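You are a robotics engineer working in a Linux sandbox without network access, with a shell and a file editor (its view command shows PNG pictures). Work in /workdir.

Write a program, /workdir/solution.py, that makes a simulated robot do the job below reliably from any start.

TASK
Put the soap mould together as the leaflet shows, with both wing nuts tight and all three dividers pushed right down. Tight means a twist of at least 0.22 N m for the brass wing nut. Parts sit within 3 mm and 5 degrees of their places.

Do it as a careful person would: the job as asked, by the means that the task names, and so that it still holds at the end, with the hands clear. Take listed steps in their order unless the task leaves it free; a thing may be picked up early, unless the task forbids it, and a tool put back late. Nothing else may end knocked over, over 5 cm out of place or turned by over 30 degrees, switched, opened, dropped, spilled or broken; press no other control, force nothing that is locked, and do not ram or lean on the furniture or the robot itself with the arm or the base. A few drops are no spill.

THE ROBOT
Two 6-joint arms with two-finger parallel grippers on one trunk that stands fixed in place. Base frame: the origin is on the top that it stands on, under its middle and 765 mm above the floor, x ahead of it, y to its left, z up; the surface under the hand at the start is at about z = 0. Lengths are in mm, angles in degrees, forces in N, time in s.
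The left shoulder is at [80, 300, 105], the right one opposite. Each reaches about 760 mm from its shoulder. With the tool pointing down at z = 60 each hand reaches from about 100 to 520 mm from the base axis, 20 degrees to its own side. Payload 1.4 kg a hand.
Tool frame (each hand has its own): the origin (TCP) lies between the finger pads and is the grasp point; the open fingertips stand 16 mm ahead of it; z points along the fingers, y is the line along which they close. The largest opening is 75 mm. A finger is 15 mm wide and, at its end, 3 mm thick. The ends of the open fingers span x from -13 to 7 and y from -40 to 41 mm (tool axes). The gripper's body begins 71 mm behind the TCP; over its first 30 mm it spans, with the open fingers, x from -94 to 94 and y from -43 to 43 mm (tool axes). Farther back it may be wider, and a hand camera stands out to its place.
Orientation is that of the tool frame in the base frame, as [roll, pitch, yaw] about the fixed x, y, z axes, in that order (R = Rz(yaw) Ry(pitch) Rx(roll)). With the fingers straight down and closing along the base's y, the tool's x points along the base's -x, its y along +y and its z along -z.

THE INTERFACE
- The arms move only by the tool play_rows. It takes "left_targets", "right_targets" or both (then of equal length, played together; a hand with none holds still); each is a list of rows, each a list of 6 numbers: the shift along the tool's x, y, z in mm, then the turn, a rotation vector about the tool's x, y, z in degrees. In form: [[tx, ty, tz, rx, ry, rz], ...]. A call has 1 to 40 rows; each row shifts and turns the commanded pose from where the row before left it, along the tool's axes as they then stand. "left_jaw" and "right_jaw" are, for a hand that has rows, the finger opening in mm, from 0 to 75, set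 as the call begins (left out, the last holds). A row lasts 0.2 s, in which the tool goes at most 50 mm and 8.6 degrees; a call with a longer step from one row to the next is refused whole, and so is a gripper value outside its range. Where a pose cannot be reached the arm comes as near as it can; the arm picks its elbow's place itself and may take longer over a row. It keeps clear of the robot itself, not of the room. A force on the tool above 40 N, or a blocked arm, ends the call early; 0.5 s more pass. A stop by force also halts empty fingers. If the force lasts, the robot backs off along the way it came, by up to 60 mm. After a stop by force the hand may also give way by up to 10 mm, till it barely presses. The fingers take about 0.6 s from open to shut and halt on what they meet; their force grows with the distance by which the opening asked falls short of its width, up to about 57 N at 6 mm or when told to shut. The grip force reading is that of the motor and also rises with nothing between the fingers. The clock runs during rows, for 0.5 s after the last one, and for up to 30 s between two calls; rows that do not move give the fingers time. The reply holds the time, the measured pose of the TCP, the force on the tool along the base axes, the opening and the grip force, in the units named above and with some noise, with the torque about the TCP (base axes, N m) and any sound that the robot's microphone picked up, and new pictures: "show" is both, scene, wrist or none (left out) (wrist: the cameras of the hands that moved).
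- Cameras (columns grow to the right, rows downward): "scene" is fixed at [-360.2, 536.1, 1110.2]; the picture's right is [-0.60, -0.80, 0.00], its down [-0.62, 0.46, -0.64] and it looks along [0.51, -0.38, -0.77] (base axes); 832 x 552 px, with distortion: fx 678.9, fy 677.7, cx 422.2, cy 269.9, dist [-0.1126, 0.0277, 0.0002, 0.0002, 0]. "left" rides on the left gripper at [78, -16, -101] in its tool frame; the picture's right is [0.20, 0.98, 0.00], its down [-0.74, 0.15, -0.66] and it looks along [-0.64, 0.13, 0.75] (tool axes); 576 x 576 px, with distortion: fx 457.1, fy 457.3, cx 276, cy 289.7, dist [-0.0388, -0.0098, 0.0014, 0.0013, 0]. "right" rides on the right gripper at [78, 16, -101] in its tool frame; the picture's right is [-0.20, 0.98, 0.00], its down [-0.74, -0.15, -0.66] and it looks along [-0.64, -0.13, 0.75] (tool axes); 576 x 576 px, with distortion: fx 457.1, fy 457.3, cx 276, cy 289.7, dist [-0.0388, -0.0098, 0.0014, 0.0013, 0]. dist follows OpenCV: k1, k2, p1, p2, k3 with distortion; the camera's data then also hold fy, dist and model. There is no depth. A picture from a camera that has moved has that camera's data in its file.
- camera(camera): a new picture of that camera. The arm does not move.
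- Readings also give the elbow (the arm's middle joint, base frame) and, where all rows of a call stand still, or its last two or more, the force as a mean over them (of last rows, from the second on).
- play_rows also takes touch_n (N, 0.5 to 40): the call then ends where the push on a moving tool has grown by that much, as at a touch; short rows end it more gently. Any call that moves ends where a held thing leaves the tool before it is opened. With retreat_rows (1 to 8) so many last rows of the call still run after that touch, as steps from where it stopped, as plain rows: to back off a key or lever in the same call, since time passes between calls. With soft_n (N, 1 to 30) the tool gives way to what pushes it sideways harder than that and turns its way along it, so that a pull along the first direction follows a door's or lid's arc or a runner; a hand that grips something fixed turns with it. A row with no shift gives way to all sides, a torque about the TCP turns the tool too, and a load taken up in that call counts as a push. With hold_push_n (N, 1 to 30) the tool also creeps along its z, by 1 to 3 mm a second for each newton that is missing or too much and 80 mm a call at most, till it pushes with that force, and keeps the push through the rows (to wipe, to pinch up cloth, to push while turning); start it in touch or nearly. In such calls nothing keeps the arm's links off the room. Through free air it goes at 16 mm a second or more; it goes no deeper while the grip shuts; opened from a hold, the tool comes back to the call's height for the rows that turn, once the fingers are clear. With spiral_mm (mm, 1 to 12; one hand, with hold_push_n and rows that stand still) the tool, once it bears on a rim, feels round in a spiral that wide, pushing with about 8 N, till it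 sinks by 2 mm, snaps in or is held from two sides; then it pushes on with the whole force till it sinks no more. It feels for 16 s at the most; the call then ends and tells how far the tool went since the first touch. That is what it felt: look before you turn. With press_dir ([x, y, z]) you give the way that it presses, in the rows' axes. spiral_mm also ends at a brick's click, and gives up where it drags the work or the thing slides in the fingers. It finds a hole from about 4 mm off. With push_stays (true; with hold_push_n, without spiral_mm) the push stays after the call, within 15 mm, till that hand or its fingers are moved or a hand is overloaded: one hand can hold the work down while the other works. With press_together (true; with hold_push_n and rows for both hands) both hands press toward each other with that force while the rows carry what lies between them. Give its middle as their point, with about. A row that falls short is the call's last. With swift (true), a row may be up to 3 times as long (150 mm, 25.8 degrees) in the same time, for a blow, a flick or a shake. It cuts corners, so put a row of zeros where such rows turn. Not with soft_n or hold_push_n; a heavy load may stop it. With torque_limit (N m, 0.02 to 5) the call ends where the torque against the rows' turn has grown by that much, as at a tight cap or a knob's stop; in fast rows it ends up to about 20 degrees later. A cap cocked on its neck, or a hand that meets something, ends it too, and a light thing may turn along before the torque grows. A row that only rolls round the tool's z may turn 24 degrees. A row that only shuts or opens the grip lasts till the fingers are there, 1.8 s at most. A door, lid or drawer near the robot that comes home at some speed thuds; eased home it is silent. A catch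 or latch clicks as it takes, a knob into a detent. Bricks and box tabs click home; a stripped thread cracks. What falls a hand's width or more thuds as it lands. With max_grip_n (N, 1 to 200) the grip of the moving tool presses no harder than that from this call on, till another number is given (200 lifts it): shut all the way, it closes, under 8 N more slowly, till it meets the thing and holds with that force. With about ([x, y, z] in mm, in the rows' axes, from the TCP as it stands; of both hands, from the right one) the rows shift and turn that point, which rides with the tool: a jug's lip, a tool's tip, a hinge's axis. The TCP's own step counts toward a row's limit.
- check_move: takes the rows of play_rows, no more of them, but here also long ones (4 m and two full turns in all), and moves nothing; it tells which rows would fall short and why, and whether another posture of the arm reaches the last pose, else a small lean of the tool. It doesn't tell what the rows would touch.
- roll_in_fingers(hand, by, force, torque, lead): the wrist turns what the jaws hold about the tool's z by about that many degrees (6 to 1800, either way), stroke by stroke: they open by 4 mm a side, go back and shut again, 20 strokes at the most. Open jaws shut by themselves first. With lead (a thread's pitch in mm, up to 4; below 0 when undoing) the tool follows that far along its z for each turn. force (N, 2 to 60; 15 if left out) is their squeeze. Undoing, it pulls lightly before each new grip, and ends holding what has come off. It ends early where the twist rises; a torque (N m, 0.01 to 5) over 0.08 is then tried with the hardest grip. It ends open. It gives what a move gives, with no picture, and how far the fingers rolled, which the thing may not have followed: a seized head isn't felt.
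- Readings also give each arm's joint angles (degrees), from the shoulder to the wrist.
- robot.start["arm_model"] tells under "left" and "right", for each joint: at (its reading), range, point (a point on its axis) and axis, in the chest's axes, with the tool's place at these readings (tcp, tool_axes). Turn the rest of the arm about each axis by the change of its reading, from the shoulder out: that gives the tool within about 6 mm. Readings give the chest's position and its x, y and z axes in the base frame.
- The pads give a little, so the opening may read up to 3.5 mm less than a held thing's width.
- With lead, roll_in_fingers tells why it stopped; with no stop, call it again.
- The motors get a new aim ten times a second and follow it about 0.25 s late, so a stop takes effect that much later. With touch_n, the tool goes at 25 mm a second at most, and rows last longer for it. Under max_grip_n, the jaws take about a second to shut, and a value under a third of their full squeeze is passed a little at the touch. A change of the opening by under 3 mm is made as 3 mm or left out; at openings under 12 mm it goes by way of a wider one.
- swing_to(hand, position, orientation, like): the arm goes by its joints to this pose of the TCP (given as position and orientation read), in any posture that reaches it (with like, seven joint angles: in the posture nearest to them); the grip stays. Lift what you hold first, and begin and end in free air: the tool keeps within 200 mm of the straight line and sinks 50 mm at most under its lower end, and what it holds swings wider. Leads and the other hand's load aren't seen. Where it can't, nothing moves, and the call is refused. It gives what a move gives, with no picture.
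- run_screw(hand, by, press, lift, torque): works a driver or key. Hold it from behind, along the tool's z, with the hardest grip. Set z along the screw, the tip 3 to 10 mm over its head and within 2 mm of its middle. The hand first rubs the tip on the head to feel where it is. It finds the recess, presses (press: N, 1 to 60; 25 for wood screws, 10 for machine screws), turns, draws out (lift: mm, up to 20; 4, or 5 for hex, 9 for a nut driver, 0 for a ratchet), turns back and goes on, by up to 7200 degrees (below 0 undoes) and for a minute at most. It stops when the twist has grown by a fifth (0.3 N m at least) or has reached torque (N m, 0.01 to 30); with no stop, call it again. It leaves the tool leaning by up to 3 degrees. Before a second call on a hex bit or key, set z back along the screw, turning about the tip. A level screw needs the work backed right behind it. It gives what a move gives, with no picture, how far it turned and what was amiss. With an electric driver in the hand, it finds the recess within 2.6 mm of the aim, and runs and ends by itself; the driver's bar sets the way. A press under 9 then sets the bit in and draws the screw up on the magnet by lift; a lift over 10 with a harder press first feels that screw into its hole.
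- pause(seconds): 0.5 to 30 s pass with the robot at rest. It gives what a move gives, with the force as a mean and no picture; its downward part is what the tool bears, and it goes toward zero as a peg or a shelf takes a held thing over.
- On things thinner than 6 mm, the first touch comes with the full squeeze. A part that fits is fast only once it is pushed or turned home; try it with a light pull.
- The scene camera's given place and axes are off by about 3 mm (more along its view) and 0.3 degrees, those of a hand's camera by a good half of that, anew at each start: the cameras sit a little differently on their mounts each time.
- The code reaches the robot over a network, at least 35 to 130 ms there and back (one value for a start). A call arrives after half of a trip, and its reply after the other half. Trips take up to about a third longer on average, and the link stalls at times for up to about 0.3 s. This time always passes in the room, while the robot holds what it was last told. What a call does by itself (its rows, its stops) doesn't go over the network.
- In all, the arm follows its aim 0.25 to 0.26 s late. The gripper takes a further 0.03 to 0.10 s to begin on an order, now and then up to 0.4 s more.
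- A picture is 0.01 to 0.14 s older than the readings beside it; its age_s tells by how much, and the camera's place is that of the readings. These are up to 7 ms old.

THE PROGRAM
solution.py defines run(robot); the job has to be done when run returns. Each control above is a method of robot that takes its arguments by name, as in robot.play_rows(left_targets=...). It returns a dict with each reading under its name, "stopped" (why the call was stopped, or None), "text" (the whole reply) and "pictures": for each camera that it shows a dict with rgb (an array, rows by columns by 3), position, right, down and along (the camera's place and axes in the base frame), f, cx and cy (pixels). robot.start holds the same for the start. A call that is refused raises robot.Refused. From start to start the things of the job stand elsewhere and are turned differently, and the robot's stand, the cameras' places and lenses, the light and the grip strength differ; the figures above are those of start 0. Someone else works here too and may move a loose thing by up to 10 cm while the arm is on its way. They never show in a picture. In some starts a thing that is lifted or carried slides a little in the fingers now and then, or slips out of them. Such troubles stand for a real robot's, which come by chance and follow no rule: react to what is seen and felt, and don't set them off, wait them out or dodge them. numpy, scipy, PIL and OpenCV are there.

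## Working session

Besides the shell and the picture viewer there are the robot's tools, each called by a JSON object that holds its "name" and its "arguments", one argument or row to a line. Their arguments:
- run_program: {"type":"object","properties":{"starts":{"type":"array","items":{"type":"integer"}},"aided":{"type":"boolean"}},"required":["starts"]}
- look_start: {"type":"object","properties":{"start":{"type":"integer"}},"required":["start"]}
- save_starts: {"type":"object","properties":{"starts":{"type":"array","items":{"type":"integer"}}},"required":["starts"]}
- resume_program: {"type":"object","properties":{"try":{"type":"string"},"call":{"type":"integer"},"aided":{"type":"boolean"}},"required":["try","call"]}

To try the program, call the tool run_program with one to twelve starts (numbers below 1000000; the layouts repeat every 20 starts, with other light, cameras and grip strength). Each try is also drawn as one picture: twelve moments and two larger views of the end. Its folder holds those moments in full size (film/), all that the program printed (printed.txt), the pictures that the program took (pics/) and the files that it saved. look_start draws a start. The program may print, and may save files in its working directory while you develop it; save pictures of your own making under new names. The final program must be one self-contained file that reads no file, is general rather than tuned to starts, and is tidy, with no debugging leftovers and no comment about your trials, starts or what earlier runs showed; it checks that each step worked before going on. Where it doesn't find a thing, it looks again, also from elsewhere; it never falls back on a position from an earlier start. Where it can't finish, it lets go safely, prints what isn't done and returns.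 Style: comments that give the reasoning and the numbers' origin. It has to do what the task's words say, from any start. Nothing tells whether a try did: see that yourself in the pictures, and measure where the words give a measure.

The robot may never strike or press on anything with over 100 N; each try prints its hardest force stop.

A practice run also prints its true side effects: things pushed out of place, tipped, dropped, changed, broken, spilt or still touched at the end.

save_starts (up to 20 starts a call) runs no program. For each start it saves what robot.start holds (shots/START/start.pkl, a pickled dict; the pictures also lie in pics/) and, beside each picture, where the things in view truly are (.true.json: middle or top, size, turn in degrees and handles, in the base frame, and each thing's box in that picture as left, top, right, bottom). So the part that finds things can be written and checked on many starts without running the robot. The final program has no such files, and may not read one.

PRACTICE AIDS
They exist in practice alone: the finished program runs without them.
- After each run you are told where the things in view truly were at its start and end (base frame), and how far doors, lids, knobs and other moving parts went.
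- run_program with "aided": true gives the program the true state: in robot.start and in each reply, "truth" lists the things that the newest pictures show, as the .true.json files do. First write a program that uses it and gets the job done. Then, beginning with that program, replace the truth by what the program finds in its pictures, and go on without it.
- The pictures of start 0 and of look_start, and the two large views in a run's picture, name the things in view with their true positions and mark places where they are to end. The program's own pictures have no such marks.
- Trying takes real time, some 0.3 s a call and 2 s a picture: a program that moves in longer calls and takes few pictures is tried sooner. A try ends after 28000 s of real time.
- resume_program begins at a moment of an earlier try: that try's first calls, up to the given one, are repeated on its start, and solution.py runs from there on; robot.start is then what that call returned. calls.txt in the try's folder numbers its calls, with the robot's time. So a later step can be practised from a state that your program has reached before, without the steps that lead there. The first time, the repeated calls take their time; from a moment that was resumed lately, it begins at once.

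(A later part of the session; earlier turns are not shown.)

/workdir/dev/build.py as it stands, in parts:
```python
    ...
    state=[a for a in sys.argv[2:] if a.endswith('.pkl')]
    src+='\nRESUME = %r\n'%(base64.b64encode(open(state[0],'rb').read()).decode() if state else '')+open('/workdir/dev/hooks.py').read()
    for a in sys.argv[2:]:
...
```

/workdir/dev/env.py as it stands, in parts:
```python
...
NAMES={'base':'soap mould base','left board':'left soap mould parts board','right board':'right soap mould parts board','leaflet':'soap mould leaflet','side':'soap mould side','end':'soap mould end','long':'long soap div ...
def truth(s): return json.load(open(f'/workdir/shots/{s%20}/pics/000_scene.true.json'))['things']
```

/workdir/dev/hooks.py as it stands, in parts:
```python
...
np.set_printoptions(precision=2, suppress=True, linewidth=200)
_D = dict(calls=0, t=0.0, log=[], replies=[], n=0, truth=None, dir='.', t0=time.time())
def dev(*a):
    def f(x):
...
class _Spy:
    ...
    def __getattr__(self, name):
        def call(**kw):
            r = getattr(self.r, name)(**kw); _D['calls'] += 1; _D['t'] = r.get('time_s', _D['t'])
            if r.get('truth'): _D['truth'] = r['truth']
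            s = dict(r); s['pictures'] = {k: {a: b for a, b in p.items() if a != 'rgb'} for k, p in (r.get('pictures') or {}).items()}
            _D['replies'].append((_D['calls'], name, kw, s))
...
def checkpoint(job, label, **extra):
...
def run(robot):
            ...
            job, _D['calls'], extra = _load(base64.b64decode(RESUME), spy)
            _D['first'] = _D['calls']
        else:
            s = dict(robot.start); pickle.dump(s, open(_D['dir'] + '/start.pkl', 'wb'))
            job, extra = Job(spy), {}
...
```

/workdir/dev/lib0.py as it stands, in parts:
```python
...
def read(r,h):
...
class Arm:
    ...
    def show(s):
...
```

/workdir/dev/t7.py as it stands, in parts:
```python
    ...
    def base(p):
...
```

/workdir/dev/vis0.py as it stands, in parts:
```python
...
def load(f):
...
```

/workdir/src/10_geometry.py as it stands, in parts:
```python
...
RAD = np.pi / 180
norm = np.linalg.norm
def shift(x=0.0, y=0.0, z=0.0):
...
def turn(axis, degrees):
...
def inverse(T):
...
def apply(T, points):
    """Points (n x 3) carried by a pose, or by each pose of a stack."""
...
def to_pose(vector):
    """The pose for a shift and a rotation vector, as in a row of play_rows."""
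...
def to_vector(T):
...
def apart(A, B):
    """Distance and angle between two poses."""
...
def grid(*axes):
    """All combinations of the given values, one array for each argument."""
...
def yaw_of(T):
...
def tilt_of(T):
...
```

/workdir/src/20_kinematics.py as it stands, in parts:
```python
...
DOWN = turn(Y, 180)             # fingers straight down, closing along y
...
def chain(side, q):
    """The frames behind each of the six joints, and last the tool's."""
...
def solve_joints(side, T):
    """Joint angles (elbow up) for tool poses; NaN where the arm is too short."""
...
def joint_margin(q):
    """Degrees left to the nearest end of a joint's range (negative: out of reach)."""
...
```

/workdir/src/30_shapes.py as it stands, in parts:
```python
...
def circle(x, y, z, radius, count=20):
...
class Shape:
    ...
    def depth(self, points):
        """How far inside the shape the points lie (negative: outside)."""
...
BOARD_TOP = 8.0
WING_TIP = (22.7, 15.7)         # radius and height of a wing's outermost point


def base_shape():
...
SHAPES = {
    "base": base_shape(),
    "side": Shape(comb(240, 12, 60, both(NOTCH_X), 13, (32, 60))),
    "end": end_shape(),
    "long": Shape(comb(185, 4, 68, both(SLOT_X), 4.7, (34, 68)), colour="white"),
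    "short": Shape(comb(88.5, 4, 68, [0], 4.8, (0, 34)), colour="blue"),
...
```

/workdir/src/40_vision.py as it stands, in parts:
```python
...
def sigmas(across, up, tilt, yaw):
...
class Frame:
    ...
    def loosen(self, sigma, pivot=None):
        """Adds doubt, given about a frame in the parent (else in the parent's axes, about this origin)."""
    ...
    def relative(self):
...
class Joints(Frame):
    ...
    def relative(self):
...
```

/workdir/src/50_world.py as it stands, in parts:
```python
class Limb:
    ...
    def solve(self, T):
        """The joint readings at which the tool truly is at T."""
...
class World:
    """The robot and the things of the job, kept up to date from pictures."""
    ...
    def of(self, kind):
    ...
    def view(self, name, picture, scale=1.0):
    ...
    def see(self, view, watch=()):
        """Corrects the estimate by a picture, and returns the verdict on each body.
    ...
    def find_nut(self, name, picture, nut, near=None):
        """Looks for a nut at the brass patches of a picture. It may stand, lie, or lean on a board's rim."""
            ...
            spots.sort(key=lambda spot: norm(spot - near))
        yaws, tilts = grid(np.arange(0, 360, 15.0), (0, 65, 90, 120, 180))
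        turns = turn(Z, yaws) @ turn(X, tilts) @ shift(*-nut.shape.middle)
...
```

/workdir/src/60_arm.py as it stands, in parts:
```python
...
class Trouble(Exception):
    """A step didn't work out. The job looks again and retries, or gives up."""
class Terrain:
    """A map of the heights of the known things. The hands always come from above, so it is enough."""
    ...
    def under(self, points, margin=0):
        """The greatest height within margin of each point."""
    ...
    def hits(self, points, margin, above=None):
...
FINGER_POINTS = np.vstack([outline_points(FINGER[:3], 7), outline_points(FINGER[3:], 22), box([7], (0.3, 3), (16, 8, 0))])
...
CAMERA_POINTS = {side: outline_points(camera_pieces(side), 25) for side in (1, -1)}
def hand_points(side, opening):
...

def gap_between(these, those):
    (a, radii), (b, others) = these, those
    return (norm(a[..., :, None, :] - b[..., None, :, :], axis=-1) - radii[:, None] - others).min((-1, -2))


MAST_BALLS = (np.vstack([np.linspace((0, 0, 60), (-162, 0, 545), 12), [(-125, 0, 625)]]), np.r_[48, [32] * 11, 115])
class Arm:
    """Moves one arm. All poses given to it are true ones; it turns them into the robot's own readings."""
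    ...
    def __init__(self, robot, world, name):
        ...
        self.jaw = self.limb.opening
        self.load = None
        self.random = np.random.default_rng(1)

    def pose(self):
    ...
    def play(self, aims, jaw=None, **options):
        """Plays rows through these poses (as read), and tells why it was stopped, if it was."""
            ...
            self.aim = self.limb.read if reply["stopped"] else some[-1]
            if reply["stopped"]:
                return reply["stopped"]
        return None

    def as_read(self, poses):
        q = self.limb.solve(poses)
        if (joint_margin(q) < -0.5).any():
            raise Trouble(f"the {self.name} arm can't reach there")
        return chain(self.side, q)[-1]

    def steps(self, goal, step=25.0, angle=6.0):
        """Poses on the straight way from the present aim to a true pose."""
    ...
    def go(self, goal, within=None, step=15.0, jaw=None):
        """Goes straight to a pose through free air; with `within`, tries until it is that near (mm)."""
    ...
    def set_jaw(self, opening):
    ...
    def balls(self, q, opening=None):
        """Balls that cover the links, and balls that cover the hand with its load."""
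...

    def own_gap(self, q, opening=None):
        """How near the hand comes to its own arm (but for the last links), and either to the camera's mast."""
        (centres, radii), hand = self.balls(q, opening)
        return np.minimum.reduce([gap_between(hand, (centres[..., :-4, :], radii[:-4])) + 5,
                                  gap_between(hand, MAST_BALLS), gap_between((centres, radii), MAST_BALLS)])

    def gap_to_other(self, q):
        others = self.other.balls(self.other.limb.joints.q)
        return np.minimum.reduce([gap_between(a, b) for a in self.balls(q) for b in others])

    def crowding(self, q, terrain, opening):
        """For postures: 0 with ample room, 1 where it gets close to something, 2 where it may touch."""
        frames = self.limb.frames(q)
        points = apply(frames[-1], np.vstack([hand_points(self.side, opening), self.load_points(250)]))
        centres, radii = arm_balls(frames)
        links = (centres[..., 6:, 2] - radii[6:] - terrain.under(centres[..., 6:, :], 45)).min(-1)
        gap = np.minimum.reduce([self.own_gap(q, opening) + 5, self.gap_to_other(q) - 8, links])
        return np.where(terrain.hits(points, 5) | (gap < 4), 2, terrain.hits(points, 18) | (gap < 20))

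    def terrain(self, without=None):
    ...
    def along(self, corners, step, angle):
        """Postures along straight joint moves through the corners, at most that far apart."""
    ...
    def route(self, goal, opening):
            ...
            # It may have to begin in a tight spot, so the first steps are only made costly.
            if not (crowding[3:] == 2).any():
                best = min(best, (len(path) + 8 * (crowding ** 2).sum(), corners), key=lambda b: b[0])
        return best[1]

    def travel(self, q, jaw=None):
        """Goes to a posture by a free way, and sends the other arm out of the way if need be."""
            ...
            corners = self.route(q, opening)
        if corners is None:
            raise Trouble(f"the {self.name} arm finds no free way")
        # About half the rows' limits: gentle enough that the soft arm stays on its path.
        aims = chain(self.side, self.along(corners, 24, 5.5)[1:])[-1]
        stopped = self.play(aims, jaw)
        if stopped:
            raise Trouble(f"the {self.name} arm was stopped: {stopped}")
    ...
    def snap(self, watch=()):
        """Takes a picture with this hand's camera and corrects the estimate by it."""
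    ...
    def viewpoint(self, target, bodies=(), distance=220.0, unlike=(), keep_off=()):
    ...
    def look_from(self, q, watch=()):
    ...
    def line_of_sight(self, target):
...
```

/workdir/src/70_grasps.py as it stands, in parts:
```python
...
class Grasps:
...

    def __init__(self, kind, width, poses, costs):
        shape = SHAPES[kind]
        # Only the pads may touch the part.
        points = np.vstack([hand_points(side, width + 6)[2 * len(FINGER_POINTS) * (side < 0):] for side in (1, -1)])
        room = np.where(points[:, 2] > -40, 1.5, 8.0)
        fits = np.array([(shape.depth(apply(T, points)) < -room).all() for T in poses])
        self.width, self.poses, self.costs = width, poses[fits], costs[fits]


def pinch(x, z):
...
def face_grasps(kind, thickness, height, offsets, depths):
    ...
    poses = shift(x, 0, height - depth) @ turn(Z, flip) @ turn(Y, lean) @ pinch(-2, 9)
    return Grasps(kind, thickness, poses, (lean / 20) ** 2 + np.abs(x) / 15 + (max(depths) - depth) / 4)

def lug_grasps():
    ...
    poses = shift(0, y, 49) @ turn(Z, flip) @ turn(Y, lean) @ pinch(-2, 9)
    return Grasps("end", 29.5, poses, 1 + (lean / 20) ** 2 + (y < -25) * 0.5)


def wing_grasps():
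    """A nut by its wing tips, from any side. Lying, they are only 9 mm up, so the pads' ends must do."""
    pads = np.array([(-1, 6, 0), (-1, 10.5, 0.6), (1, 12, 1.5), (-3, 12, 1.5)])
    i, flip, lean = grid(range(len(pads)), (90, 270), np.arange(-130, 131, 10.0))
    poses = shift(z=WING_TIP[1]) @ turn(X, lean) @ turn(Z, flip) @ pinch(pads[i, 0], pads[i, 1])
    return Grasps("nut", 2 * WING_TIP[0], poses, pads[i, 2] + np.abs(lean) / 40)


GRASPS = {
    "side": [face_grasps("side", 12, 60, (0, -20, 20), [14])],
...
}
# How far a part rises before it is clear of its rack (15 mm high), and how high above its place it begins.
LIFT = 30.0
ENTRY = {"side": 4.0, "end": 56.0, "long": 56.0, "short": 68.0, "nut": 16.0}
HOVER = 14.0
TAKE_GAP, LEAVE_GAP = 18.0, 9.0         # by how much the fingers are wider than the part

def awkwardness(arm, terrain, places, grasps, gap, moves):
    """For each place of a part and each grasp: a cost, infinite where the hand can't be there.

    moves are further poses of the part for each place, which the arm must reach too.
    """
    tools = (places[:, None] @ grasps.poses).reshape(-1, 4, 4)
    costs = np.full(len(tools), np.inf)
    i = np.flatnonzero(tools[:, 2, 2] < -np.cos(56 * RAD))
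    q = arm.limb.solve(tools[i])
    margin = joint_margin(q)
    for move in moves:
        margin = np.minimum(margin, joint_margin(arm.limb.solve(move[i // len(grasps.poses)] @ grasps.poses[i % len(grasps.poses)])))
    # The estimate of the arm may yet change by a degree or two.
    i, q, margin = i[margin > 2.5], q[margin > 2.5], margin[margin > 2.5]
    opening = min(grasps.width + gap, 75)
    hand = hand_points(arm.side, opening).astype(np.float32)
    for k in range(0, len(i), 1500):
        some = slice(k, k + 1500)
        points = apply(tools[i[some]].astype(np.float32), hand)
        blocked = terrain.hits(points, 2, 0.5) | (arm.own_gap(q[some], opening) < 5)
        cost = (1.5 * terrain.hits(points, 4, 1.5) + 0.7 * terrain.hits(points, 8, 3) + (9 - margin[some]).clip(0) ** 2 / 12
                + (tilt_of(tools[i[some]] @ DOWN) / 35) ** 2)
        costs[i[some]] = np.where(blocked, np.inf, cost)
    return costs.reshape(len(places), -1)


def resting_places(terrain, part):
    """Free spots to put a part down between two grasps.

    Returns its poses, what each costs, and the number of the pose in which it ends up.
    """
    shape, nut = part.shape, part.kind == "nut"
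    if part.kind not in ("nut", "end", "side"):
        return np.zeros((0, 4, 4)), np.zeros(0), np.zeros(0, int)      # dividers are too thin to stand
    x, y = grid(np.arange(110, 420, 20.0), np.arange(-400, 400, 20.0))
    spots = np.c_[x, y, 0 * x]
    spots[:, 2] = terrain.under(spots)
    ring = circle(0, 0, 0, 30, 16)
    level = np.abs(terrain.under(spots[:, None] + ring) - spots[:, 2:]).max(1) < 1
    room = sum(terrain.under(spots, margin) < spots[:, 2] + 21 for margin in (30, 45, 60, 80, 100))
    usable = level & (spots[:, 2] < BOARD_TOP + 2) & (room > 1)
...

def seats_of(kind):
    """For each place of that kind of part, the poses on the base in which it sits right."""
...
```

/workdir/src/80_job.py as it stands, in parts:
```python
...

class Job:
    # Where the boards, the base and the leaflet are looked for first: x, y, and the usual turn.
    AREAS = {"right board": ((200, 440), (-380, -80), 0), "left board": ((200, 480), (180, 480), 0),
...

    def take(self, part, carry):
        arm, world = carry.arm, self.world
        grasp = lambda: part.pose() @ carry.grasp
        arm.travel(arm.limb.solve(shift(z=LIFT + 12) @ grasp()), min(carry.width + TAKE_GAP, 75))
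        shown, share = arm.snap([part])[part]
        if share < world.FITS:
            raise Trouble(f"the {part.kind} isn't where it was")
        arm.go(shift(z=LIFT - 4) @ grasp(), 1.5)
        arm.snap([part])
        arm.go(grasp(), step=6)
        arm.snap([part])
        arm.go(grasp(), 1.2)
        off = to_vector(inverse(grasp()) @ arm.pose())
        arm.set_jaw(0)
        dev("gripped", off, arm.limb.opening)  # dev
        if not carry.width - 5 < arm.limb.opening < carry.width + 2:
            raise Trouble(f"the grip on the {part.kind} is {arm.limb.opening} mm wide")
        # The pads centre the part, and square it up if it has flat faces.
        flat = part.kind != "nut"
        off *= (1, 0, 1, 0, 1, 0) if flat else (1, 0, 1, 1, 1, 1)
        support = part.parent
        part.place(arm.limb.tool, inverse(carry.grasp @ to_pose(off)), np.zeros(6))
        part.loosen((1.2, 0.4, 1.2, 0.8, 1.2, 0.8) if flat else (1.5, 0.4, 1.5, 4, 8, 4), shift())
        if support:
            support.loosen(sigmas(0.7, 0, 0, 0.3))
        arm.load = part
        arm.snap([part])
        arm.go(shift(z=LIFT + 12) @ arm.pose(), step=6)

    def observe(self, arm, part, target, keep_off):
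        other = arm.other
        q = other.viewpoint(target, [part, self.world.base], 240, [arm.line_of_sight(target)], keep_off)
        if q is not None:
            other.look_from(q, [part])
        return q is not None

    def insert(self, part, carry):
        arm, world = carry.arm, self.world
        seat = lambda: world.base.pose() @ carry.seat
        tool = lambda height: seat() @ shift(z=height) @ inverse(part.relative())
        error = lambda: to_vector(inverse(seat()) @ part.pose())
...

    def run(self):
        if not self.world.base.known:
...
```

View /workdir/v/a.png

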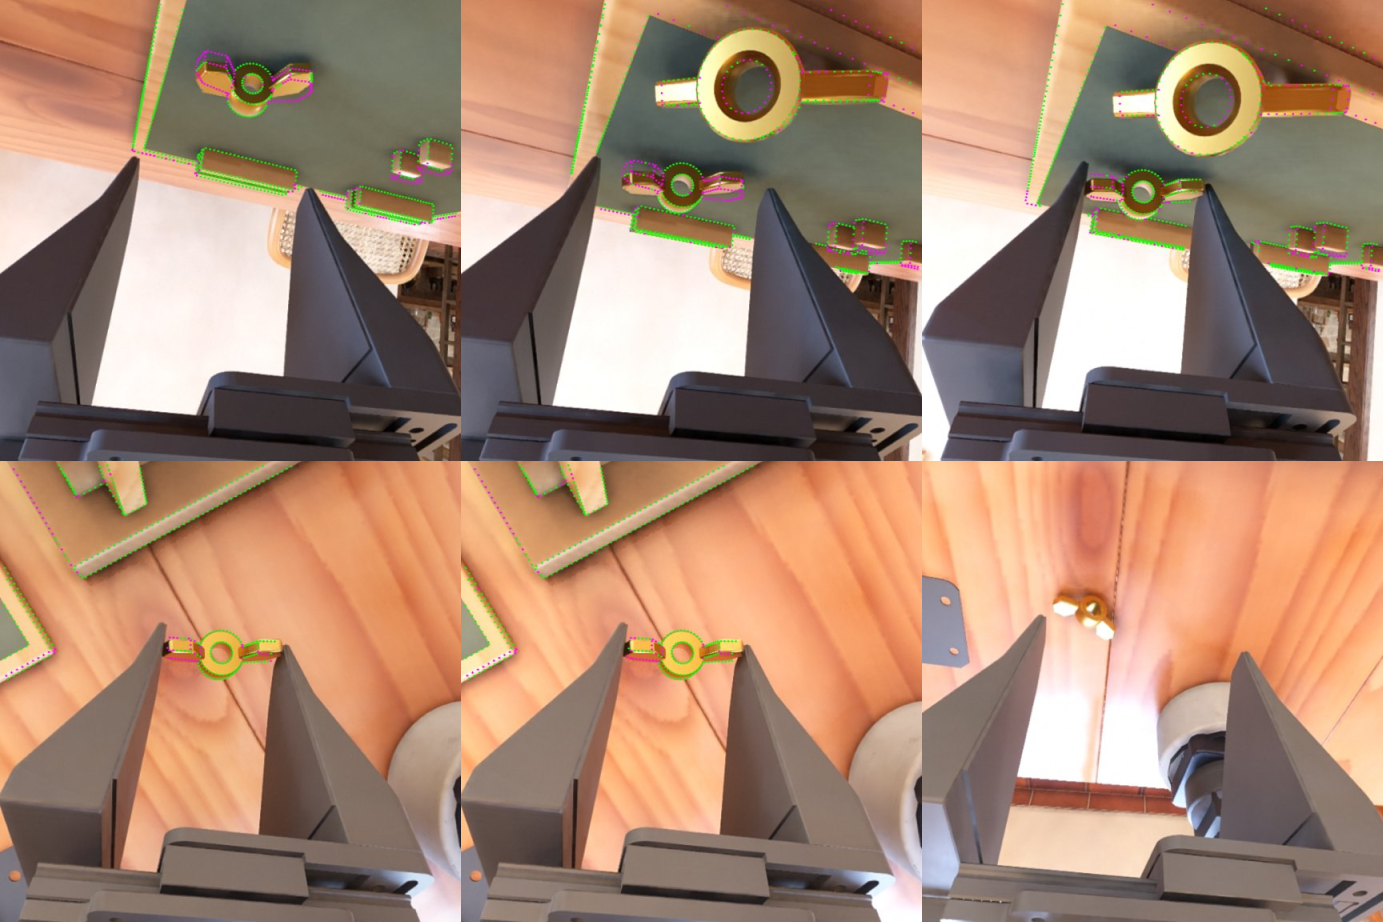

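```bash
cd /workdir
python3 - <<'EOF'
p='/workdir/src/60_arm.py';s=open(p).read()
a=s.index('    def own_gap(self');b=s.index('    def gap_to_other')
s=s[:a]+'''    def own_gap(self, q, opening=None):
        """The room that the hand has from its own arm (but for the last links), and either from the camera's mast.

        The robot keeps some distance from itself; check_move shows it to be up to 17 and 23 mm.
        """
        (centres, radii), hand = self.balls(q, opening)
        return np.minimum.reduce([gap_between(hand, (centres[..., :-4, :], radii[:-4])) - 17,
                                  gap_between(hand, MAST_BALLS) - 23, gap_between((centres, radii), MAST_BALLS) - 15])

    def shuns(self, q):
        """Whether postures are like one that the robot would not go to."""
        return (np.abs(q[..., None, :] - self.refused).max(-1) < 7).any(-1)

'''+s[b:]
s=s.replace("        self.load = None\n","        self.load = None\n        self.refused = np.zeros((0, 6))\n",1)
s=s.replace('''def gap_between(these, those):
    (a, radii), (b, others) = these, those
    return (norm(a[..., :, None, :] - b[..., None, :, :], axis=-1) - radii[:, None] - others).min((-1, -2))
''','''def gap_between(these, those):
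    (a, radii), (b, others) = these, those
    squares = (a * a).sum(-1)[..., None] + (b * b).sum(-1)[..., None, :] - 2 * a @ np.swapaxes(b, -1, -2)
    return (np.sqrt(np.abs(squares)) - radii[:, None] - others).min((-1, -2))
''')
s=s.replace('''        gap = np.minimum.reduce([self.own_gap(q, opening) + 5, self.gap_to_other(q) - 8, links])
        return np.where(terrain.hits(points, 5) | (gap < 4), 2, terrain.hits(points, 18) | (gap < 20))
''','''        gap = np.minimum.reduce([self.own_gap(q, opening) + 8, self.gap_to_other(q) - 8, links])
        return np.where(terrain.hits(points, 5) | (gap < 4) | self.shuns(q), 2, terrain.hits(points, 18) | (gap < 20))
''')
s=s.replace('''            if reply["stopped"]:
                return reply["stopped"]
        return None
''','''            if reply["stopped"]:
                return reply["stopped"]
            # No press of this program leaves the tool that far behind: the robot didn't follow.
            if apart(self.aim, self.limb.read)[0] > 22:
                self.refused = np.vstack([self.refused, np.nan_to_num(solve_joints(self.side, self.aim))])
                self.aim = self.limb.read
                raise Trouble(f"the {self.name} arm fell short")
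        return None
''')
s=s.replace('''            if not (crowding[3:] == 2).any():
                best = min(best, (len(path) + 8 * (crowding ** 2).sum(), corners), key=lambda b: b[0])
        return best[1]
''','''            cost = len(path) + 8 * (crowding ** 2).sum()
            if cost < best[0] and not (crowding[3:] == 2).any() and self.allowed(path):
                best = (cost, corners)
        return best[1]

    def allowed(self, path):
        """Asks the robot whether it would follow these postures."""
        aims = chain(self.side, path[np.linspace(0, len(path) - 1, min(len(path), 40)).astype(int)])[-1]
        rows = to_vector(inverse(np.concatenate([[self.aim], aims[:-1]])) @ aims)
        return "fall short" not in self.robot.check_move(**{self.name + "_targets": rows.tolist()})["text"]
''')
s=s.replace('''        if corners is None:
            raise Trouble(f"the {self.name} arm finds no free way")
        # About half the rows' limits: gentle enough that the soft arm stays on its path.
        aims = chain(self.side, self.along(corners, 24, 5.5)[1:])[-1]
''','''        if corners is None:
            self.refused = np.vstack([self.refused, q])
            raise Trouble(f"the {self.name} arm finds no free way")
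        # Well under the rows' limits: gentle enough that the soft arm stays on its path.
        aims = chain(self.side, self.along(corners, 28, 7)[1:])[-1]
''')
open(p,'w').write(s)

p='/workdir/src/70_grasps.py';s=open(p).read()
s=s.replace('''    def __init__(self, kind, width, poses, costs):
        shape = SHAPES[kind]
        # Only the pads may touch the part.
        points = np.vstack([hand_points(side, width + 6)[2 * len(FINGER_POINTS) * (side < 0):] for side in (1, -1)])
        room = np.where(points[:, 2] > -40, 1.5, 8.0)
        fits = np.array([(shape.depth(apply(T, points)) < -room).all() for T in poses])
        self.width, self.poses, self.costs = width, poses[fits], costs[fits]
''','''    def __init__(self, width, poses, costs, kind=None):
        self.width, self.poses, self.costs = width, poses, costs
        if kind:
            # Only the pads may touch the part.
            points = np.vstack([hand_points(1, width + 6), CAMERA_POINTS[-1]])
            room = np.where(points[:, 2] > -40, 1.5, 8.0)
            fits = np.array([(SHAPES[kind].depth(apply(T, points)) < -room).all() for T in poses])
            self.poses, self.costs = poses[fits], costs[fits]
''')
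s=s.replace('return Grasps(kind, thickness, poses, (lean / 20) ** 2 + np.abs(x) / 15 + (max(depths) - depth) / 4)','return Grasps(thickness, poses, (lean / 20) ** 2 + np.abs(x) / 15 + (max(depths) - depth) / 4, kind)')
s=s.replace('return Grasps("end", 29.5, poses, 1 + (lean / 20) ** 2 + (y < -25) * 0.5)','return Grasps(29.5, poses, 1 + (lean / 20) ** 2 + (y < -25) * 0.5, "end")')
a=s.index('def wing_grasps');b=s.index('GRASPS = {')
s=s[:a]+'''def wing_grasps():
    """A nut by its wing tips, from any side. Lying, they are only 5 mm up, so the pads' very ends must do."""
    pads = np.array([(-1, 7, 0), (-1, 12.4, 1), (3, 13.6, 2), (-4.5, 13.3, 2)])
    i, flip, lean = grid(range(len(pads)), (90, 270), np.r_[-130:-79:10, -76:-39:4, -30:31:10, 40:77:4, 80:131:10])
    poses = shift(z=WING_TIP[1]) @ turn(X, lean) @ turn(Z, flip) @ pinch(pads[i, 0], pads[i, 1])
    return Grasps(2 * WING_TIP[0], poses, pads[i, 2] + np.abs(lean) / 40, "nut")


'''+s[b:]
a=s.index('def awkwardness');b=s.index('def seats_of')
s=s[:a]+'''def awkwardness(arm, terrain, places, grasps, gap, moves):
    """For each place of a part and each grasp: a cost, infinite where the hand can't be there.

    moves are further poses of the part for each place, which the arm must reach too.
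    """
    costs = np.full((len(places), len(grasps.poses)), np.inf)
    opening = min(grasps.width + gap, 75)
    hand = hand_points(arm.side, opening)
    # The cheap tests come first: the lean, the surface that the part is on, the joints' ranges.
    rims = hand[ConvexHull(hand).vertices]
    up = places[:, None, None, 2] @ grasps.poses
    lowest = (up[..., 0, :3] @ rims.T).min(-1) + up[..., 0, 3]
    i, j = np.nonzero((up[..., 0, 2] < -np.cos(56 * RAD)) & (lowest > 0.3))
    margin = np.full(len(i), np.inf)
    for poses in moves + [places]:
        q = arm.limb.solve(poses[i] @ grasps.poses[j])
        margin = np.minimum(margin, joint_margin(q))
        # The estimate of the arm may yet change by a degree or two.
        i, j, q, margin = (a[(margin > 2.5) & ~arm.shuns(q)] for a in (i, j, q, margin))
    for k in range(0, len(i), 1500):
        some = slice(k, k + 1500)
        tools = places[i[some]] @ grasps.poses[j[some]]
        points = apply(tools.astype(np.float32), hand.astype(np.float32))
        gaps = arm.own_gap(q[some], opening)
        cost = (1.5 * terrain.hits(points, 4, 1.5) + 0.7 * terrain.hits(points, 8, 3) + (9 - margin[some]).clip(0) ** 2 / 12
                + (tilt_of(tools @ DOWN) / 35) ** 2 + (gaps < 15))
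        costs[i[some], j[some]] = np.where(terrain.hits(points, 2, 0.3) | (gaps < 3), np.inf, cost)
    return costs


def resting_places(terrain, part):
    """Free spots to put a part down between two grasps.

    Returns its poses, what each costs, and the number of the pose in which it ends up.
    """
    shape, nut = part.shape, part.kind == "nut"
    if part.kind not in ("nut", "end", "side"):
        return np.zeros((0, 4, 4)), np.zeros(0), np.zeros(0, int)      # dividers are too thin to stand
    x, y = grid(np.arange(110, 420, 10.0), np.arange(-400, 400, 10.0))
    spots = np.c_[x, y, 0 * x]
    spots[:, 2] = terrain.under(spots)
    ring = circle(0, 0, 0, 28, 16)
    level = np.abs(terrain.under(spots[:, None] + ring) - spots[:, 2:]).max(1) < 1
    room = sum(terrain.under(spots, margin) < spots[:, 2] + 21 for margin in (30, 45, 60, 80, 100))
    usable = level & (spots[:, 2] < BOARD_TOP + 2) & (room > 1)
    # Roomy ones, spread out, and best where both arms reach.
    merit = np.where(usable, room - np.abs(y) / 100 - np.abs(x - 200) / 150, -np.inf)
    chosen = []
    while len(chosen) < (14 if nut else 7) and np.isfinite(merit.max()):
        chosen.append(np.argmax(merit))
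        merit[norm(spots - spots[chosen[-1]], axis=1) < 60] = -np.inf
    # A nut let go leaning rights itself from up to 42 degrees, for its weight sits low in the boss.
    leans = np.array([0, -20, 20, -29, 29, -NUT_LYING, NUT_LYING] if nut else [0], float)
    spot, yaw, lean = grid(np.array(chosen, int), np.arange(0, 360 if part.kind == "end" else 180, 20.0), leans)
    turns = turn(Z, yaw) @ turn(X, lean)
    poses = shift(*spots[spot].T) @ shift(z=-apply(turns, shape.corners)[..., 2].min(1)) @ turns
    blocked = terrain.hits(apply(poses, shape.points[::4]), 12, -1.0)
    rights = np.abs(lean) < 45
    ends_up = np.where(rights, np.arange(len(poses)) // len(leans) * len(leans), np.arange(len(poses)))
    return poses, np.where(blocked, np.inf, rights * (lean / 15) ** 2), ends_up


class Carry:
    """One pick and place: which arm, with which grasp, to which pose; seat is None for a stop on the way."""

    def __init__(self, arm, grasps, number, place, seat, cost):
        self.arm, self.width, self.grasp = arm, grasps.width, grasps.poses[number]
        self.place, self.seat, self.cost = place, seat, cost


class Plan:
    """The cheapest ways to bring a part to one of the seats (poses on the base).

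    Where no grasp does for both ends of the way, the part is put down in between, up to three times.
    """

    HOP = 12.0      # one more carry is worse than any but a very awkward grasp

    def __init__(self, arms, world, part, seats):
        self.world, self.part, self.seats = world, part, seats
        self.options = [(arm, grasps) for arm in arms for grasps in GRASPS[part.kind]]
        self.terrain = arms[0].terrain(without=part)
        self.goals = world.base.pose() @ seats
        self.places, self.extra, self.ends_up = resting_places(self.terrain, part)
        self.onward = None

    def seating(self, arm, grasps):
        """Costs of putting the part on each seat with each grasp."""
        kind, goals = self.part.kind, self.goals
        moves = [shift(z=ENTRY[kind] + HOVER) @ goals]
        if kind != "nut":
            return awkwardness(arm, self.terrain, goals, grasps, LEAVE_GAP, moves)
        # The first stroke has to catch the thread: half a turn clockwise, with the hand along the stud.
        moves += [shift(z=ENTRY[kind]) @ goals @ turn(Z, -a) for a in (60, 120, 180)]
        return np.where(grasps.poses[:, 2, 2] < -0.9, awkwardness(arm, self.terrain, goals, grasps, LEAVE_GAP, moves), np.inf)

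    def stopping(self, arm, grasps):
        return awkwardness(arm, self.terrain, self.places, grasps, TAKE_GAP, [shift(z=LIFT) @ self.places])

    def with_stops(self, seating, stopping):
        """Costs of leaving the part on each seat, and then at each resting place with all that must follow."""
        return np.vstack([seating, stopping + (self.onward[self.ends_up] + self.extra + self.HOP)[:, None]])

    def look_ahead(self):
        """Works out, for each resting place, what the rest of the way costs from there."""
        self.stops = [self.stopping(*option) for option in self.options]
        seatings = costs = [self.seating(*option) for option in self.options]
        for _ in range(3):
            self.onward = np.min([(stop + grasps.costs + cost.min(0)).min(1)
                                  for stop, cost, (_, grasps) in zip(self.stops, costs, self.options)], 0)
            costs = [self.with_stops(*pair) for pair in zip(seatings, self.stops)]
        self.costs = costs

    def cheapest(self, options, totals):
        k = int(np.argmin([t.min() for t in totals]))
        i, number = np.unravel_index(np.argmin(totals[k]), totals[k].shape)
        place = np.concatenate([self.goals, self.places])[i]
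        return Carry(*options[k], number, place, self.seats[i] if i < len(self.seats) else None, totals[k].min())

    def from_rest(self):
        """The next carry of the part from where it is; its cost is infinite if there is none."""
        here = self.part.pose()[None]
        above = [shift(z=lift_of(self.world, self.part)) @ here]
        takes = [awkwardness(arm, self.terrain, here, g, TAKE_GAP, above)[0] + g.costs for arm, g in self.options]
        carry = self.cheapest(self.options, [take + self.seating(*o) for take, o in zip(takes, self.options)])
        if carry.cost > self.HOP and len(self.places) and np.isfinite(np.concatenate(takes)).any():
            self.look_ahead()
            carry = self.cheapest(self.options, [take + cost for take, cost in zip(takes, self.costs)])
        return carry

    def from_hand(self, arm):
        """Where to put the part, as it now sits in that hand."""
        option = (arm, Grasps(arm.limb.opening + 1, inverse(self.part.relative())[None], np.zeros(1)))
        seating = self.seating(*option)
        if seating.min() > self.HOP and len(self.places):
            if self.onward is None:
                self.look_ahead()
            seating = self.with_stops(seating, self.stopping(*option))
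        return self.cheapest([option], [seating])


def lift_of(world, part):
    """How far a part has to rise to be free: out of the mould, or out of a rack (15 mm high)."""
    return ENTRY[part.kind] + HOVER if part.parent is world.base and part.kind != "side" else LIFT


'''+s[b:]
s=s.replace('''# How far a part rises before it is clear of its rack (15 mm high), and how high above its place it begins.
LIFT = 30.0
''','''LIFT = 40.0                             # the open fingers then clear the part's top by 15 mm
# How high above its seat a part can first meet something, and how much higher it is brought in.
''').replace("HOVER = 14.0","HOVER = 12.0")
open(p,'w').write(s)
p='/workdir/src/30_shapes.py';s=open(p).read()
s=s.replace("WING_TIP = (22.7, 15.7)         # radius and height of a wing's outermost point\n","WING_TIP = (22.7, 15.7)         # radius and height of a wing's outermost point\nNUT_LYING = 117.0               # the tilt at which a nut rests on its boss and both wings\n")
open(p,'w').write(s)
p='/workdir/src/50_world.py';s=open(p).read()
s=s.replace("(0, 65, 90, 120, 180)","(0, 65, 90, NUT_LYING, 180)")
open(p,'w').write(s)
EOF
cat > dev/t8.py <<'EOF'
exec(open('/workdir/dev/env.py').read())
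kinds=os.environ.get('KINDS','side,end,nut,long,short').split(',')
for s in map(int,sys.argv[1:]):
    start=pickle.load(open(f'/workdir/shots/{s}/start.pkl','rb'));w=World(start);tr=truth(s)
    for b in w.bodies[:4]:
        t=[t for t in tr if t['name']==NAMES[b.kind]][0];b.place(None,shift(*t['centre'][:2])@turn(Z,t['yaw']+(90 if 'board' in b.kind else 180)),np.zeros(6))
    for b,t in zip(w.of('nut'),[t for t in tr if 'nut' in t['name']]*2):
        tilt=117 if t['tilt']>60 else 0
        T=shift(*t['centre'][:2])@turn(Z,t['yaw'])@turn(X,tilt)@shift(z=-11.3)
        P=apply(T,b.shape.corners);b.place(None,shift(z=(Terrain(w.bodies[:3]).under(P)-P[:,2]).max())@T,np.zeros(6))
    for b in w.bodies: b.known=True
    arms=[Arm(None,w,n) for n in('left','right')];arms[0].other,arms[1].other=arms[1],arms[0]
    t=time.time();print(s,end=': ')
    for kind in('side','end','nut','long','short'):
        for part,seats in zip(w.of(kind),seats_of(kind)[::-1] if kind in('end','short') else seats_of(kind)):
            out=''
            if kind not in kinds: part.place(w.base,seats[0],np.zeros(6));continue
            for hop in range(5):
                c=Plan(arms,w,part,seats).from_rest()
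                if kind=='short' and c.cost>12 and part.parent is not w.base and part is w.of(kind)[0]: out+='(%.0f)via'%min(c.cost,99);c=Plan(arms,w,part,seats_of(kind)[0]).from_rest();via=True
                else: via=False
                if not np.isfinite(c.cost): out+='FAIL';part.place(w.base,seats[0],np.zeros(6));break
                out+='%s%.0f(%.0f,%.0f)'%(c.arm.name[0].upper(),c.cost,tilt_of(part.pose()@c.grasp@DOWN),tilt_of(c.place@c.grasp@DOWN))+('g' if c.width==29.5 else '')
                if c.seat is not None:
                    part.place(w.base,c.seat,np.zeros(6))
                    if via: continue
                    break
                T=c.place; out+='[%.0f]'%tilt_of(T)
                if tilt_of(T)<45: T=shift(*T[:2,3],arms[0].terrain(part).under(T[:3,3]))@turn(Z,yaw_of(T))
                part.place(None,T,np.zeros(6))
            print(kind[:2],out,end=' ')
    print('%.0fs'%(time.time()-t),flush=True)
EOF
export OPENBLAS_NUM_THREADS=1; (KINDS=nut,short python3 dev/t8.py 0 1 2 3 4 5 6 7 8 9 > /tmp/o1 2>&1 & KINDS=nut,short python3 dev/t8.py 10 11 12 13 14 15 16 17 18 19 > /tmp/o2 2>&1; wait); cat /tmp/o1 /tmp/o2
```

```text
0: nu R69(17,17)[117]L51(27,27)[117]L30(37,51)[29]R1(0,0) nu L36(49,48)[20]R12(0,0)[0]L0(10,10) sh R4(20,20) sh R2(15,15) 25s
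1: nu L25(49,48)[20]R1(0,0) nu R27(37,51)[29]L2(20,20) sh (99)viaR4(20,20)L3(15,15) sh R4(20,20) 9s
2: nu R1(0,0) nu FAIL sh (99)viaR5(20,20)L3(15,15) sh R4(20,20) 0s
3: nu L50(17,17)[117]L29(37,51)[29]R4(10,10) nu FAIL sh R6(10,10) sh R3(15,15) 7s
4: nu R44(7,7)[117]R25(49,48)[20]R1(0,0) nu L26(45,43)[29]L1(10,10) sh R8(15,15) sh R3(20,20) 10s
5: nu R25(37,51)[29]R0(10,10) nu L27(45,43)[29]L1(0,0) sh R6(10,10) sh R3(15,15) 6s
6: nu R44(3,3)[117]R26(37,51)[29]R1(0,0) nu R46(13,13)[117]R26(37,51)[29]L2(10,10) sh R9(15,15) sh R4(20,20) 12s
7: nu R25(37,51)[29]R1(0,0) nu R25(37,51)[29]L1(20,20) sh (99)viaR5(10,10)L2(15,15) sh R4(25,25) 6s
8: nu R29(37,51)[29]R1(0,0) nu L26(49,39)[29]L1(20,20) sh R7(25,25) sh R3(15,15) 6s
9: nu R43(3,3)[117]R25(37,51)[29]R1(0,0) nu L26(49,48)[20]L2(10,10) sh (99)viaR9(15,15)L2(10,10) sh R6(30,30) 9s
10: nu R43(3,3)[117]R25(37,51)[29]R1(0,0) nu R44(7,7)[117]R25(41,47)[29]L0(10,10) sh R8(30,30) sh R4(20,20) 17s
11: nu R43(7,7)[117]R25(37,51)[29]R1(0,0) nu R12(0,0)[0]L0(10,10) sh (99)viaR7(15,15)L3(15,15) sh R6(25,25) 10s
12: nu R44(3,3)[117]R25(49,48)[20]R1(0,0) nu L29(41,47)[29]L4(10,10) sh (99)viaR5(20,20)L3(15,15) sh R4(20,20) 9s
13: nu R43(3,3)[117]R25(37,51)[29]L1(0,0) nu R28(37,51)[29]L1(0,0) sh (99)viaFAIL sh R7(35,35) 9s
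14: nu R1(0,0) nu L0(10,10) sh (99)viaR10(15,15)L2(10,10) sh R6(30,30) 0s
15: nu L27(41,47)[29]R1(0,0) nu R27(37,51)[29]L1(20,20) sh (99)viaR8(15,15)L2(10,10) sh R6(30,30) 6s
16: nu R44(7,7)[117]R26(37,51)[29]R1(0,0) nu L24(49,48)[20]L1(10,10) sh (99)viaR6(10,10)L2(10,10) sh R4(25,25) 9s
17: nu FAIL nu R48(13,13)[117]R27(37,51)[29]L3(10,10) sh R5(25,25) sh R3(15,15) 6s
18: nu L25(45,43)[29]R1(0,0) nu R43(7,7)[117]R25(49,48)[20]L2(20,20) sh (99)viaR8(15,15)L2(15,15) sh R5(30,30) 9s
19: nu R45(7,7)[117]R26(37,51)[29]R1(0,0) nu R44(7,7)[117]R25(37,51)[29]L1(20,20) sh (99)viaR7(15,15)L2(15,15) sh R5(30,30) 11s
```

```bash
cd /workdir && python3 - <<'EOF'
p='src/80_job.py';s=open(p).read()
s=s.replace('''class Job:
''','''class Descent:
    """Lowers a held part onto a pose, which `target` tells anew after each picture.

    Friction leaves the soft joints a few millimetres off their aim, by much the same
    each time that they go the same way; so the aim is offset by what the readings show.
    """

    def __init__(self, arm, target):
        self.arm, self.part, self.target = arm, arm.load, target
        self.offset = np.zeros(6)

    def tool(self, height, offset=(0,) * 6):
        return self.target() @ shift(z=height) @ to_pose(offset) @ inverse(self.part.relative())

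    def error(self):
        return to_vector(inverse(self.target()) @ self.part.pose())

    def height(self):
        return self.error()[2]

    def move(self, height, step=3.0):
        stopped = self.arm.play(self.arm.steps(self.tool(height, self.offset), step))
        dev("   move", height, self.error(), self.arm.limb.force, self.offset)  # dev
        if stopped:
            raise Trouble(f"the {self.arm.name} arm was stopped: {stopped}")

    def learn(self, gain):
        limit = np.array([4, 4, 0, 1, 1, 1])
        self.offset = np.clip(self.offset - gain * self.error(), -limit, limit)

    def near(self, height):
        """Comes down to just over a height, in steps from which it learns."""
        for above, gain in ((7.0, 0.8), (3.5, 0.6), (0.5, 0.5)):
            if self.height() > height + above + 2.5:
                self.move(height + above, 5 if above > 5 else 2)
                self.learn(gain)


class Job:
''')
a=s.index('    def take(self');b=s.index('    def run(self)')
s=s[:a]+'''    def take(self, part, carry):
        arm, world, lift = carry.arm, self.world, lift_of(self.world, part)
        grasp = lambda: part.pose() @ carry.grasp
        arm.travel(arm.limb.solve(shift(z=LIFT) @ grasp()), min(carry.width + TAKE_GAP, 75))
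        if part.kind == "nut":
            part.loosen((0.5, 2, 2, 15, 4, 3), part.relative() @ shift(z=11))
        shown, share = arm.snap([part])[part]
        if share < world.FITS:
            raise Trouble(f"the {part.kind} isn't where it was")
        arm.go(shift(z=12) @ grasp(), step=8)
        arm.snap([part])
        arm.go(grasp(), 1.5, step=4)
        off = to_vector(inverse(grasp()) @ arm.pose())
        arm.set_jaw(0)
        dev("gripped", off, arm.limb.opening)  # dev
        if not carry.width - 5 < arm.limb.opening < carry.width + 2:
            raise Trouble(f"the grip on the {part.kind} is {arm.limb.opening} mm wide")
        # The pads centre the part, and square it up if it has flat faces.
        flat = part.kind != "nut"
        off *= (1, 0, 1, 0, 1, 0) if flat else (1, 0, 1, 1, 1, 1)
        if part.parent:
            part.parent.loosen(sigmas(0.7, 0, 0, 0.3))
        part.place(arm.limb.tool, inverse(carry.grasp @ to_pose(off)), np.zeros(6))
        part.loosen((1.2, 0.4, 1.2, 0.8, 1.2, 0.8) if flat else (1.5, 0.4, 1.5, 4, 10, 4), shift())
        arm.load = part
        arm.go(shift(z=lift) @ arm.pose(), step=8)
        arm.snap([part])

    def observe(self, arm, target, keep_off):
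        other, part = arm.other, arm.load
        q = other.viewpoint(target, [part, self.world.base], 200 if part.kind == "nut" else 240, [arm.line_of_sight(target)], keep_off)
        if q is not None:
            other.look_from(q, [part])
        return q is not None

    def hover(self, arm, seat):
        """Brings the part over its seat, with the other hand watching if it can. Returns the arms that see it."""
        part = arm.load
        descent = Descent(arm, lambda: self.world.base.pose() @ seat)
        entry = ENTRY[part.kind]
        arm.travel(arm.limb.solve(descent.tool(entry + HOVER)))
        part.loosen((3, 0.1, 3, 0.2, 4, 0.2), shift())
        arm.snap([part])
        watched = self.observe(arm, descent.target()[:3, 3] + (0, 0, entry), [arm.limb.solve(descent.tool(0))])
        dev("hover", descent.error(), "in hand", to_vector(part.relative()))  # dev
        return descent, [arm, arm.other][:1 + watched]

    def look(self, eyes, part):
        for arm in eyes:
            arm.snap([part])

    def insert(self, arm, seat):
        part, world = arm.load, self.world
        descent, eyes = self.hover(arm, seat)
        checkpoint(self, "hover", arm=arm, seat=seat)  # dev
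        gates, pecks = list(GATES[part.kind]), 0
        while True:
            if gates:
                descent.near(gates[0])
            goal = max(gates.pop(0) - 8 if gates else descent.height() - 14, -6)
            descent.move(goal)
            height = descent.height()
            if height > 1.0 and height < goal + 5:
                continue
            if height < 3.5:
                world.base.loosen(sigmas(0.5, 0, 0, 0.2))
                part.loosen((0.7, 0.3, 0.7, 0.5, 1, 0.5), shift())
                self.look(eyes[::-1], part)
                dev("down?", descent.error())  # dev
                if self.proud(part, descent.error()) < 2.5:
                    break
            pecks += 1
            if pecks > 12:
                raise Trouble(f"the {part.kind} doesn't go in")
            gates.insert(0, max(height, 4))
            descent.learn(0.4)
            if pecks > 2:
                descent.offset[:2] += arm.random.normal(0, 0.5, 2)
            descent.move(gates[0] + 9)
            if pecks % 3 == 0:
                world.base.loosen(sigmas(1, 0, 0, 0.3))
                part.loosen((0.7, 0.3, 0.7, 0.5, 1, 0.5), shift())
                self.look(eyes, part)
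        if part.kind in ("long", "short"):
            descent.move(-10)
        self.release(arm, world.base)
        self.look(eyes, part)
        dev("seated", descent.error(), pecks)  # dev

    @staticmethod
    def proud(part, error):
        """How far the higher end of a part stands above its seat."""
        return error[2] + abs(error[4]) * RAD * part.shape.corners[:, 0].max()

    def release(self, arm, support):
        part = arm.load
        arm.play(arm.steps(shift(z=-1) @ arm.pose(), 3))
        part.place(support, inverse(support.pose()) @ part.pose() if support else part.pose(), sigmas(1.5, 1.5, 1.5, 1))
        arm.load = None
        arm.set_jaw(min(arm.limb.opening + 1 + LEAVE_GAP, 75))
        arm.go(shift(z=LIFT) @ arm.pose(), step=8)

    def set_down(self, arm, place):
        part = arm.load
        floor = apply(place, part.shape.corners)[:, 2].min()
        # The part goes down level with the surface, whatever its pose there.
        level = shift(*place[:2, 3], floor)
        tool = lambda height: shift(z=height) @ place @ inverse(part.relative())
        height = lambda: apply(part.pose(), part.shape.corners)[:, 2].min() - floor
        arm.travel(arm.limb.solve(tool(LIFT - 10)))
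        part.loosen((3, 0.1, 3, 0.2, 4, 0.2), shift())
        arm.snap([part])
        arm.go(tool(6), step=6)
        for _ in range(6):
            before = height()
            arm.play(arm.steps(tool(before - 4), 2))
            dev("lower", height(), arm.limb.force)  # dev
            if height() > before - 1.5 or height() < -1:
                break
        self.release(arm, None)
        if part.kind == "nut":
            arm.snap()
            self.world.find_nut(arm.name, arm.picture, part, place[:3, 3])
            self.world.see(self.world.view(arm.name, arm.picture), [part])
            self.inspect_nut(part)
        else:
            arm.snap([part])
        dev("  set down", to_vector(inverse(place) @ part.pose()), tilt_of(part.pose()))  # dev

    def fit(self, kind, seats):
        plans = [Plan(self.arms, self.world, part, seats) for part in self.world.of(kind) if not part.done]
        carry, plan = min(((plan.from_rest(), plan) for plan in plans), key=lambda pair: pair[0].cost)
        part, arm = plan.part, carry.arm
        dev("carry", kind, arm.name, carry.cost, carry.seat is not None, to_vector(carry.grasp), to_vector(carry.place))  # dev
        self.take(part, carry)
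        carry = plan.from_hand(arm)
        dev("held", carry.cost, carry.seat is not None, to_vector(carry.grasp), to_vector(carry.place))  # dev
        if carry.seat is None:
            self.set_down(arm, carry.place)
        elif kind == "nut":
            self.screw_on(arm, carry.seat)
        else:
            self.insert(arm, carry.seat)
        part.done = carry.seat is not None

    def screw_on(self, arm, seat):
        part = arm.load
        descent, eyes = self.hover(arm, seat)
        checkpoint(self, "nuthover", arm=arm, seat=seat)  # dev
        descent.near(17)
        self.look(eyes, part)
        dev("near", descent.error())
        descent.move(13, 1.5)
        descent.move(11, 1.5)
        self.look(eyes, part)
        dev("on", descent.error())
        checkpoint(self, "nuton", arm=arm, seat=seat)  # dev
        for a in range(30, 181, 30):
            descent.target = lambda: self.world.base.pose() @ seat @ turn(Z, -a)
            descent.move(11)
            dev(arm.limb.torque)
        self.look(eyes, part)
        dev("turned", descent.error())
        descent.move(20)
        self.look(eyes, part)
        dev("pulled", descent.error())
        raise Trouble("todo")

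    def assemble(self):
        for kind in ("side", "end", "nut", "long", "short"):
            for number, seats in enumerate(seats_of(kind)):
                while sum(part.done for part in self.world.of(kind)) <= number:
                    self.fit(kind, seats)
                    checkpoint(self, kind)  # dev

'''+s[b:]
s=s.replace("        # The part goes down level with the surface, whatever its pose there.\n        level = shift(*place[:2, 3], floor)\n","")
open(p,'w').write(s)
p='src/70_grasps.py';s=open(p).read()
s=s.replace("HOVER = 12.0\n",'''HOVER = 12.0
# The heights at which it has to find a way in: groove, half-lap and stud, ribs, between the sides, half-lap.
GATES = {"side": [4.0], "end": [28.0], "long": [55.0], "short": [56.0, 34.0]}
''')
open(p,'w').write(s)
p='dev/hooks.py';s=open(p).read()
s=s.replace("r = getattr(self.r, name)(**kw); _D['calls'] += 1;","r = getattr(self.r, name)(**kw)\n            if name == 'check_move' and not COUNT_CHECKS: return r\n            _D['calls'] += 1;")
s=s.replace("_D = dict(","COUNT_CHECKS = True\n_D = dict(",1)
s=s.replace("            _D['first'] = _D['calls']\n","            _D['first'] = _D['calls']\n            for a in job.arms: a.__dict__.setdefault('refused', np.zeros((0, 6)))\n")
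open(p,'w').write(s)
EOF
tail -2 runs/008_start0/calls.txt; grep -c . runs/008_start0/calls.txt; head -3 runs/007_start0/calls.txt; sed -n 253p runs/007_start0/calls.txt; python3 dev/build.py dev runs/007_start0/state_253_end.pkl
```

```text
740 166.9 s play_rows
741 168.5 s play_rows
741
1 7.9 s play_rows
2 8.1 s camera
3 10.1 s play_rows
253 417.2 s camera
1914 lines
```

{"name": "resume_program", "arguments": {
  "try": "007_start0",
  "call": 253,
  "aided": true
}}

```text
start 0: the program ran to its end; ended at 456 s after 21 calls; force stops 0; side effects: none; picture: runs/009_start0/film.png
truly, at the start (base frame, mm): soap mould base middle [294.0, 11.0, 46.0], turned -87.0 degrees; soap mould side middle [306.0, 361.0, 38.0], turned 3.0 degrees; soap mould end middle [375.0, -204.0, 36.0], turned -87.0 degrees; short soap divider middle [282.0, -349.0, 42.0], turned 3.0 degrees; soap mould side middle [310.0, 292.0, 38.0], turned 3.0 degrees; soap mould end middle [378.0, -274.0, 36.0], turned -87.0 degrees; short soap divider middle [407.0, -342.0, 42.0], turned 3.0 degrees; long soap divider middle [313.0, 222.0, 42.0], turned 3.0 degrees; brass wing nut middle [224.0, -171.0, 16.0], turned 41.0 degrees; brass wing nut middle [235.0, -241.0, 17.0], turned -167.0 degrees; right soap mould parts board middle [338.0, -268.0, 12.0], turned -87.0 degrees; left soap mould parts board middle [309.0, 292.0, 12.0], turned -87.0 degrees; soap mould leaflet middle [564.0, 24.0, 133.0], turned -86.0 degrees
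truly, at the end (base frame, mm): soap mould base middle [294.0, 11.0, 46.0], turned -87.0 degrees; soap mould side middle [243.0, 8.0, 46.0], turned -87.0 degrees; soap mould end middle [288.0, 123.0, 48.0], turned 93.0 degrees; short soap divider middle [282.0, -349.0, 42.0], turned 3.0 degrees; soap mould side middle [345.0, 14.0, 46.0], turned -87.0 degrees; soap mould end middle [299.0, -101.0, 48.0], turned -87.0 degrees; short soap divider middle [407.0, -342.0, 42.0], turned 3.0 degrees; long soap divider middle [313.0, 222.0, 42.0], turned 3.0 degrees; brass wing nut middle [223.0, -171.0, 16.0], turned 41.0 degrees; brass wing nut middle [97.0, 148.0, 12.0], turned 108.0 degrees; left soap mould parts board middle [309.0, 292.0, 12.0], turned -87.0 degrees; soap mould leaflet middle [564.0, 24.0, 133.0], turned -86.0 degrees; right soap mould parts board middle [338.0, -268.0, 12.0], turned -87.0 degrees
^^^^^^^^
  File "solution.py", line 1774, in set_down
    self.inspect_nut(part)
    ~~~~~~~~~~~~~~~~^^^^^^
  File "solution.py", line 1646, in inspect_nut
    arm.look_from(arm.viewpoint(place, [nut], 170, ways))
    ~~~~~~~~~~~~~^^^^^^^^^^^^^^^^^^^^^^^^^^^^^^^^^^^^^^^^
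  File "solution.py", line 1326, in look_from
    self.travel(q, 75)
    ~~~~~~~~~~~^^^^^^^
  File "solution.py", line 1257, in travel
    if joint_margin(q) < 0:
       ~~~~~~~~~~~~^^^
  File "solution.py", line 160, in joint_margin
    return np.nan_to_num(np.minimum(q - LOWER, UPPER - q).min(-1), nan=-180.0)
                                    ~~^~~~~~~
TypeError: unsupported operand type(s) for -: 'NoneType' and 'float'
```

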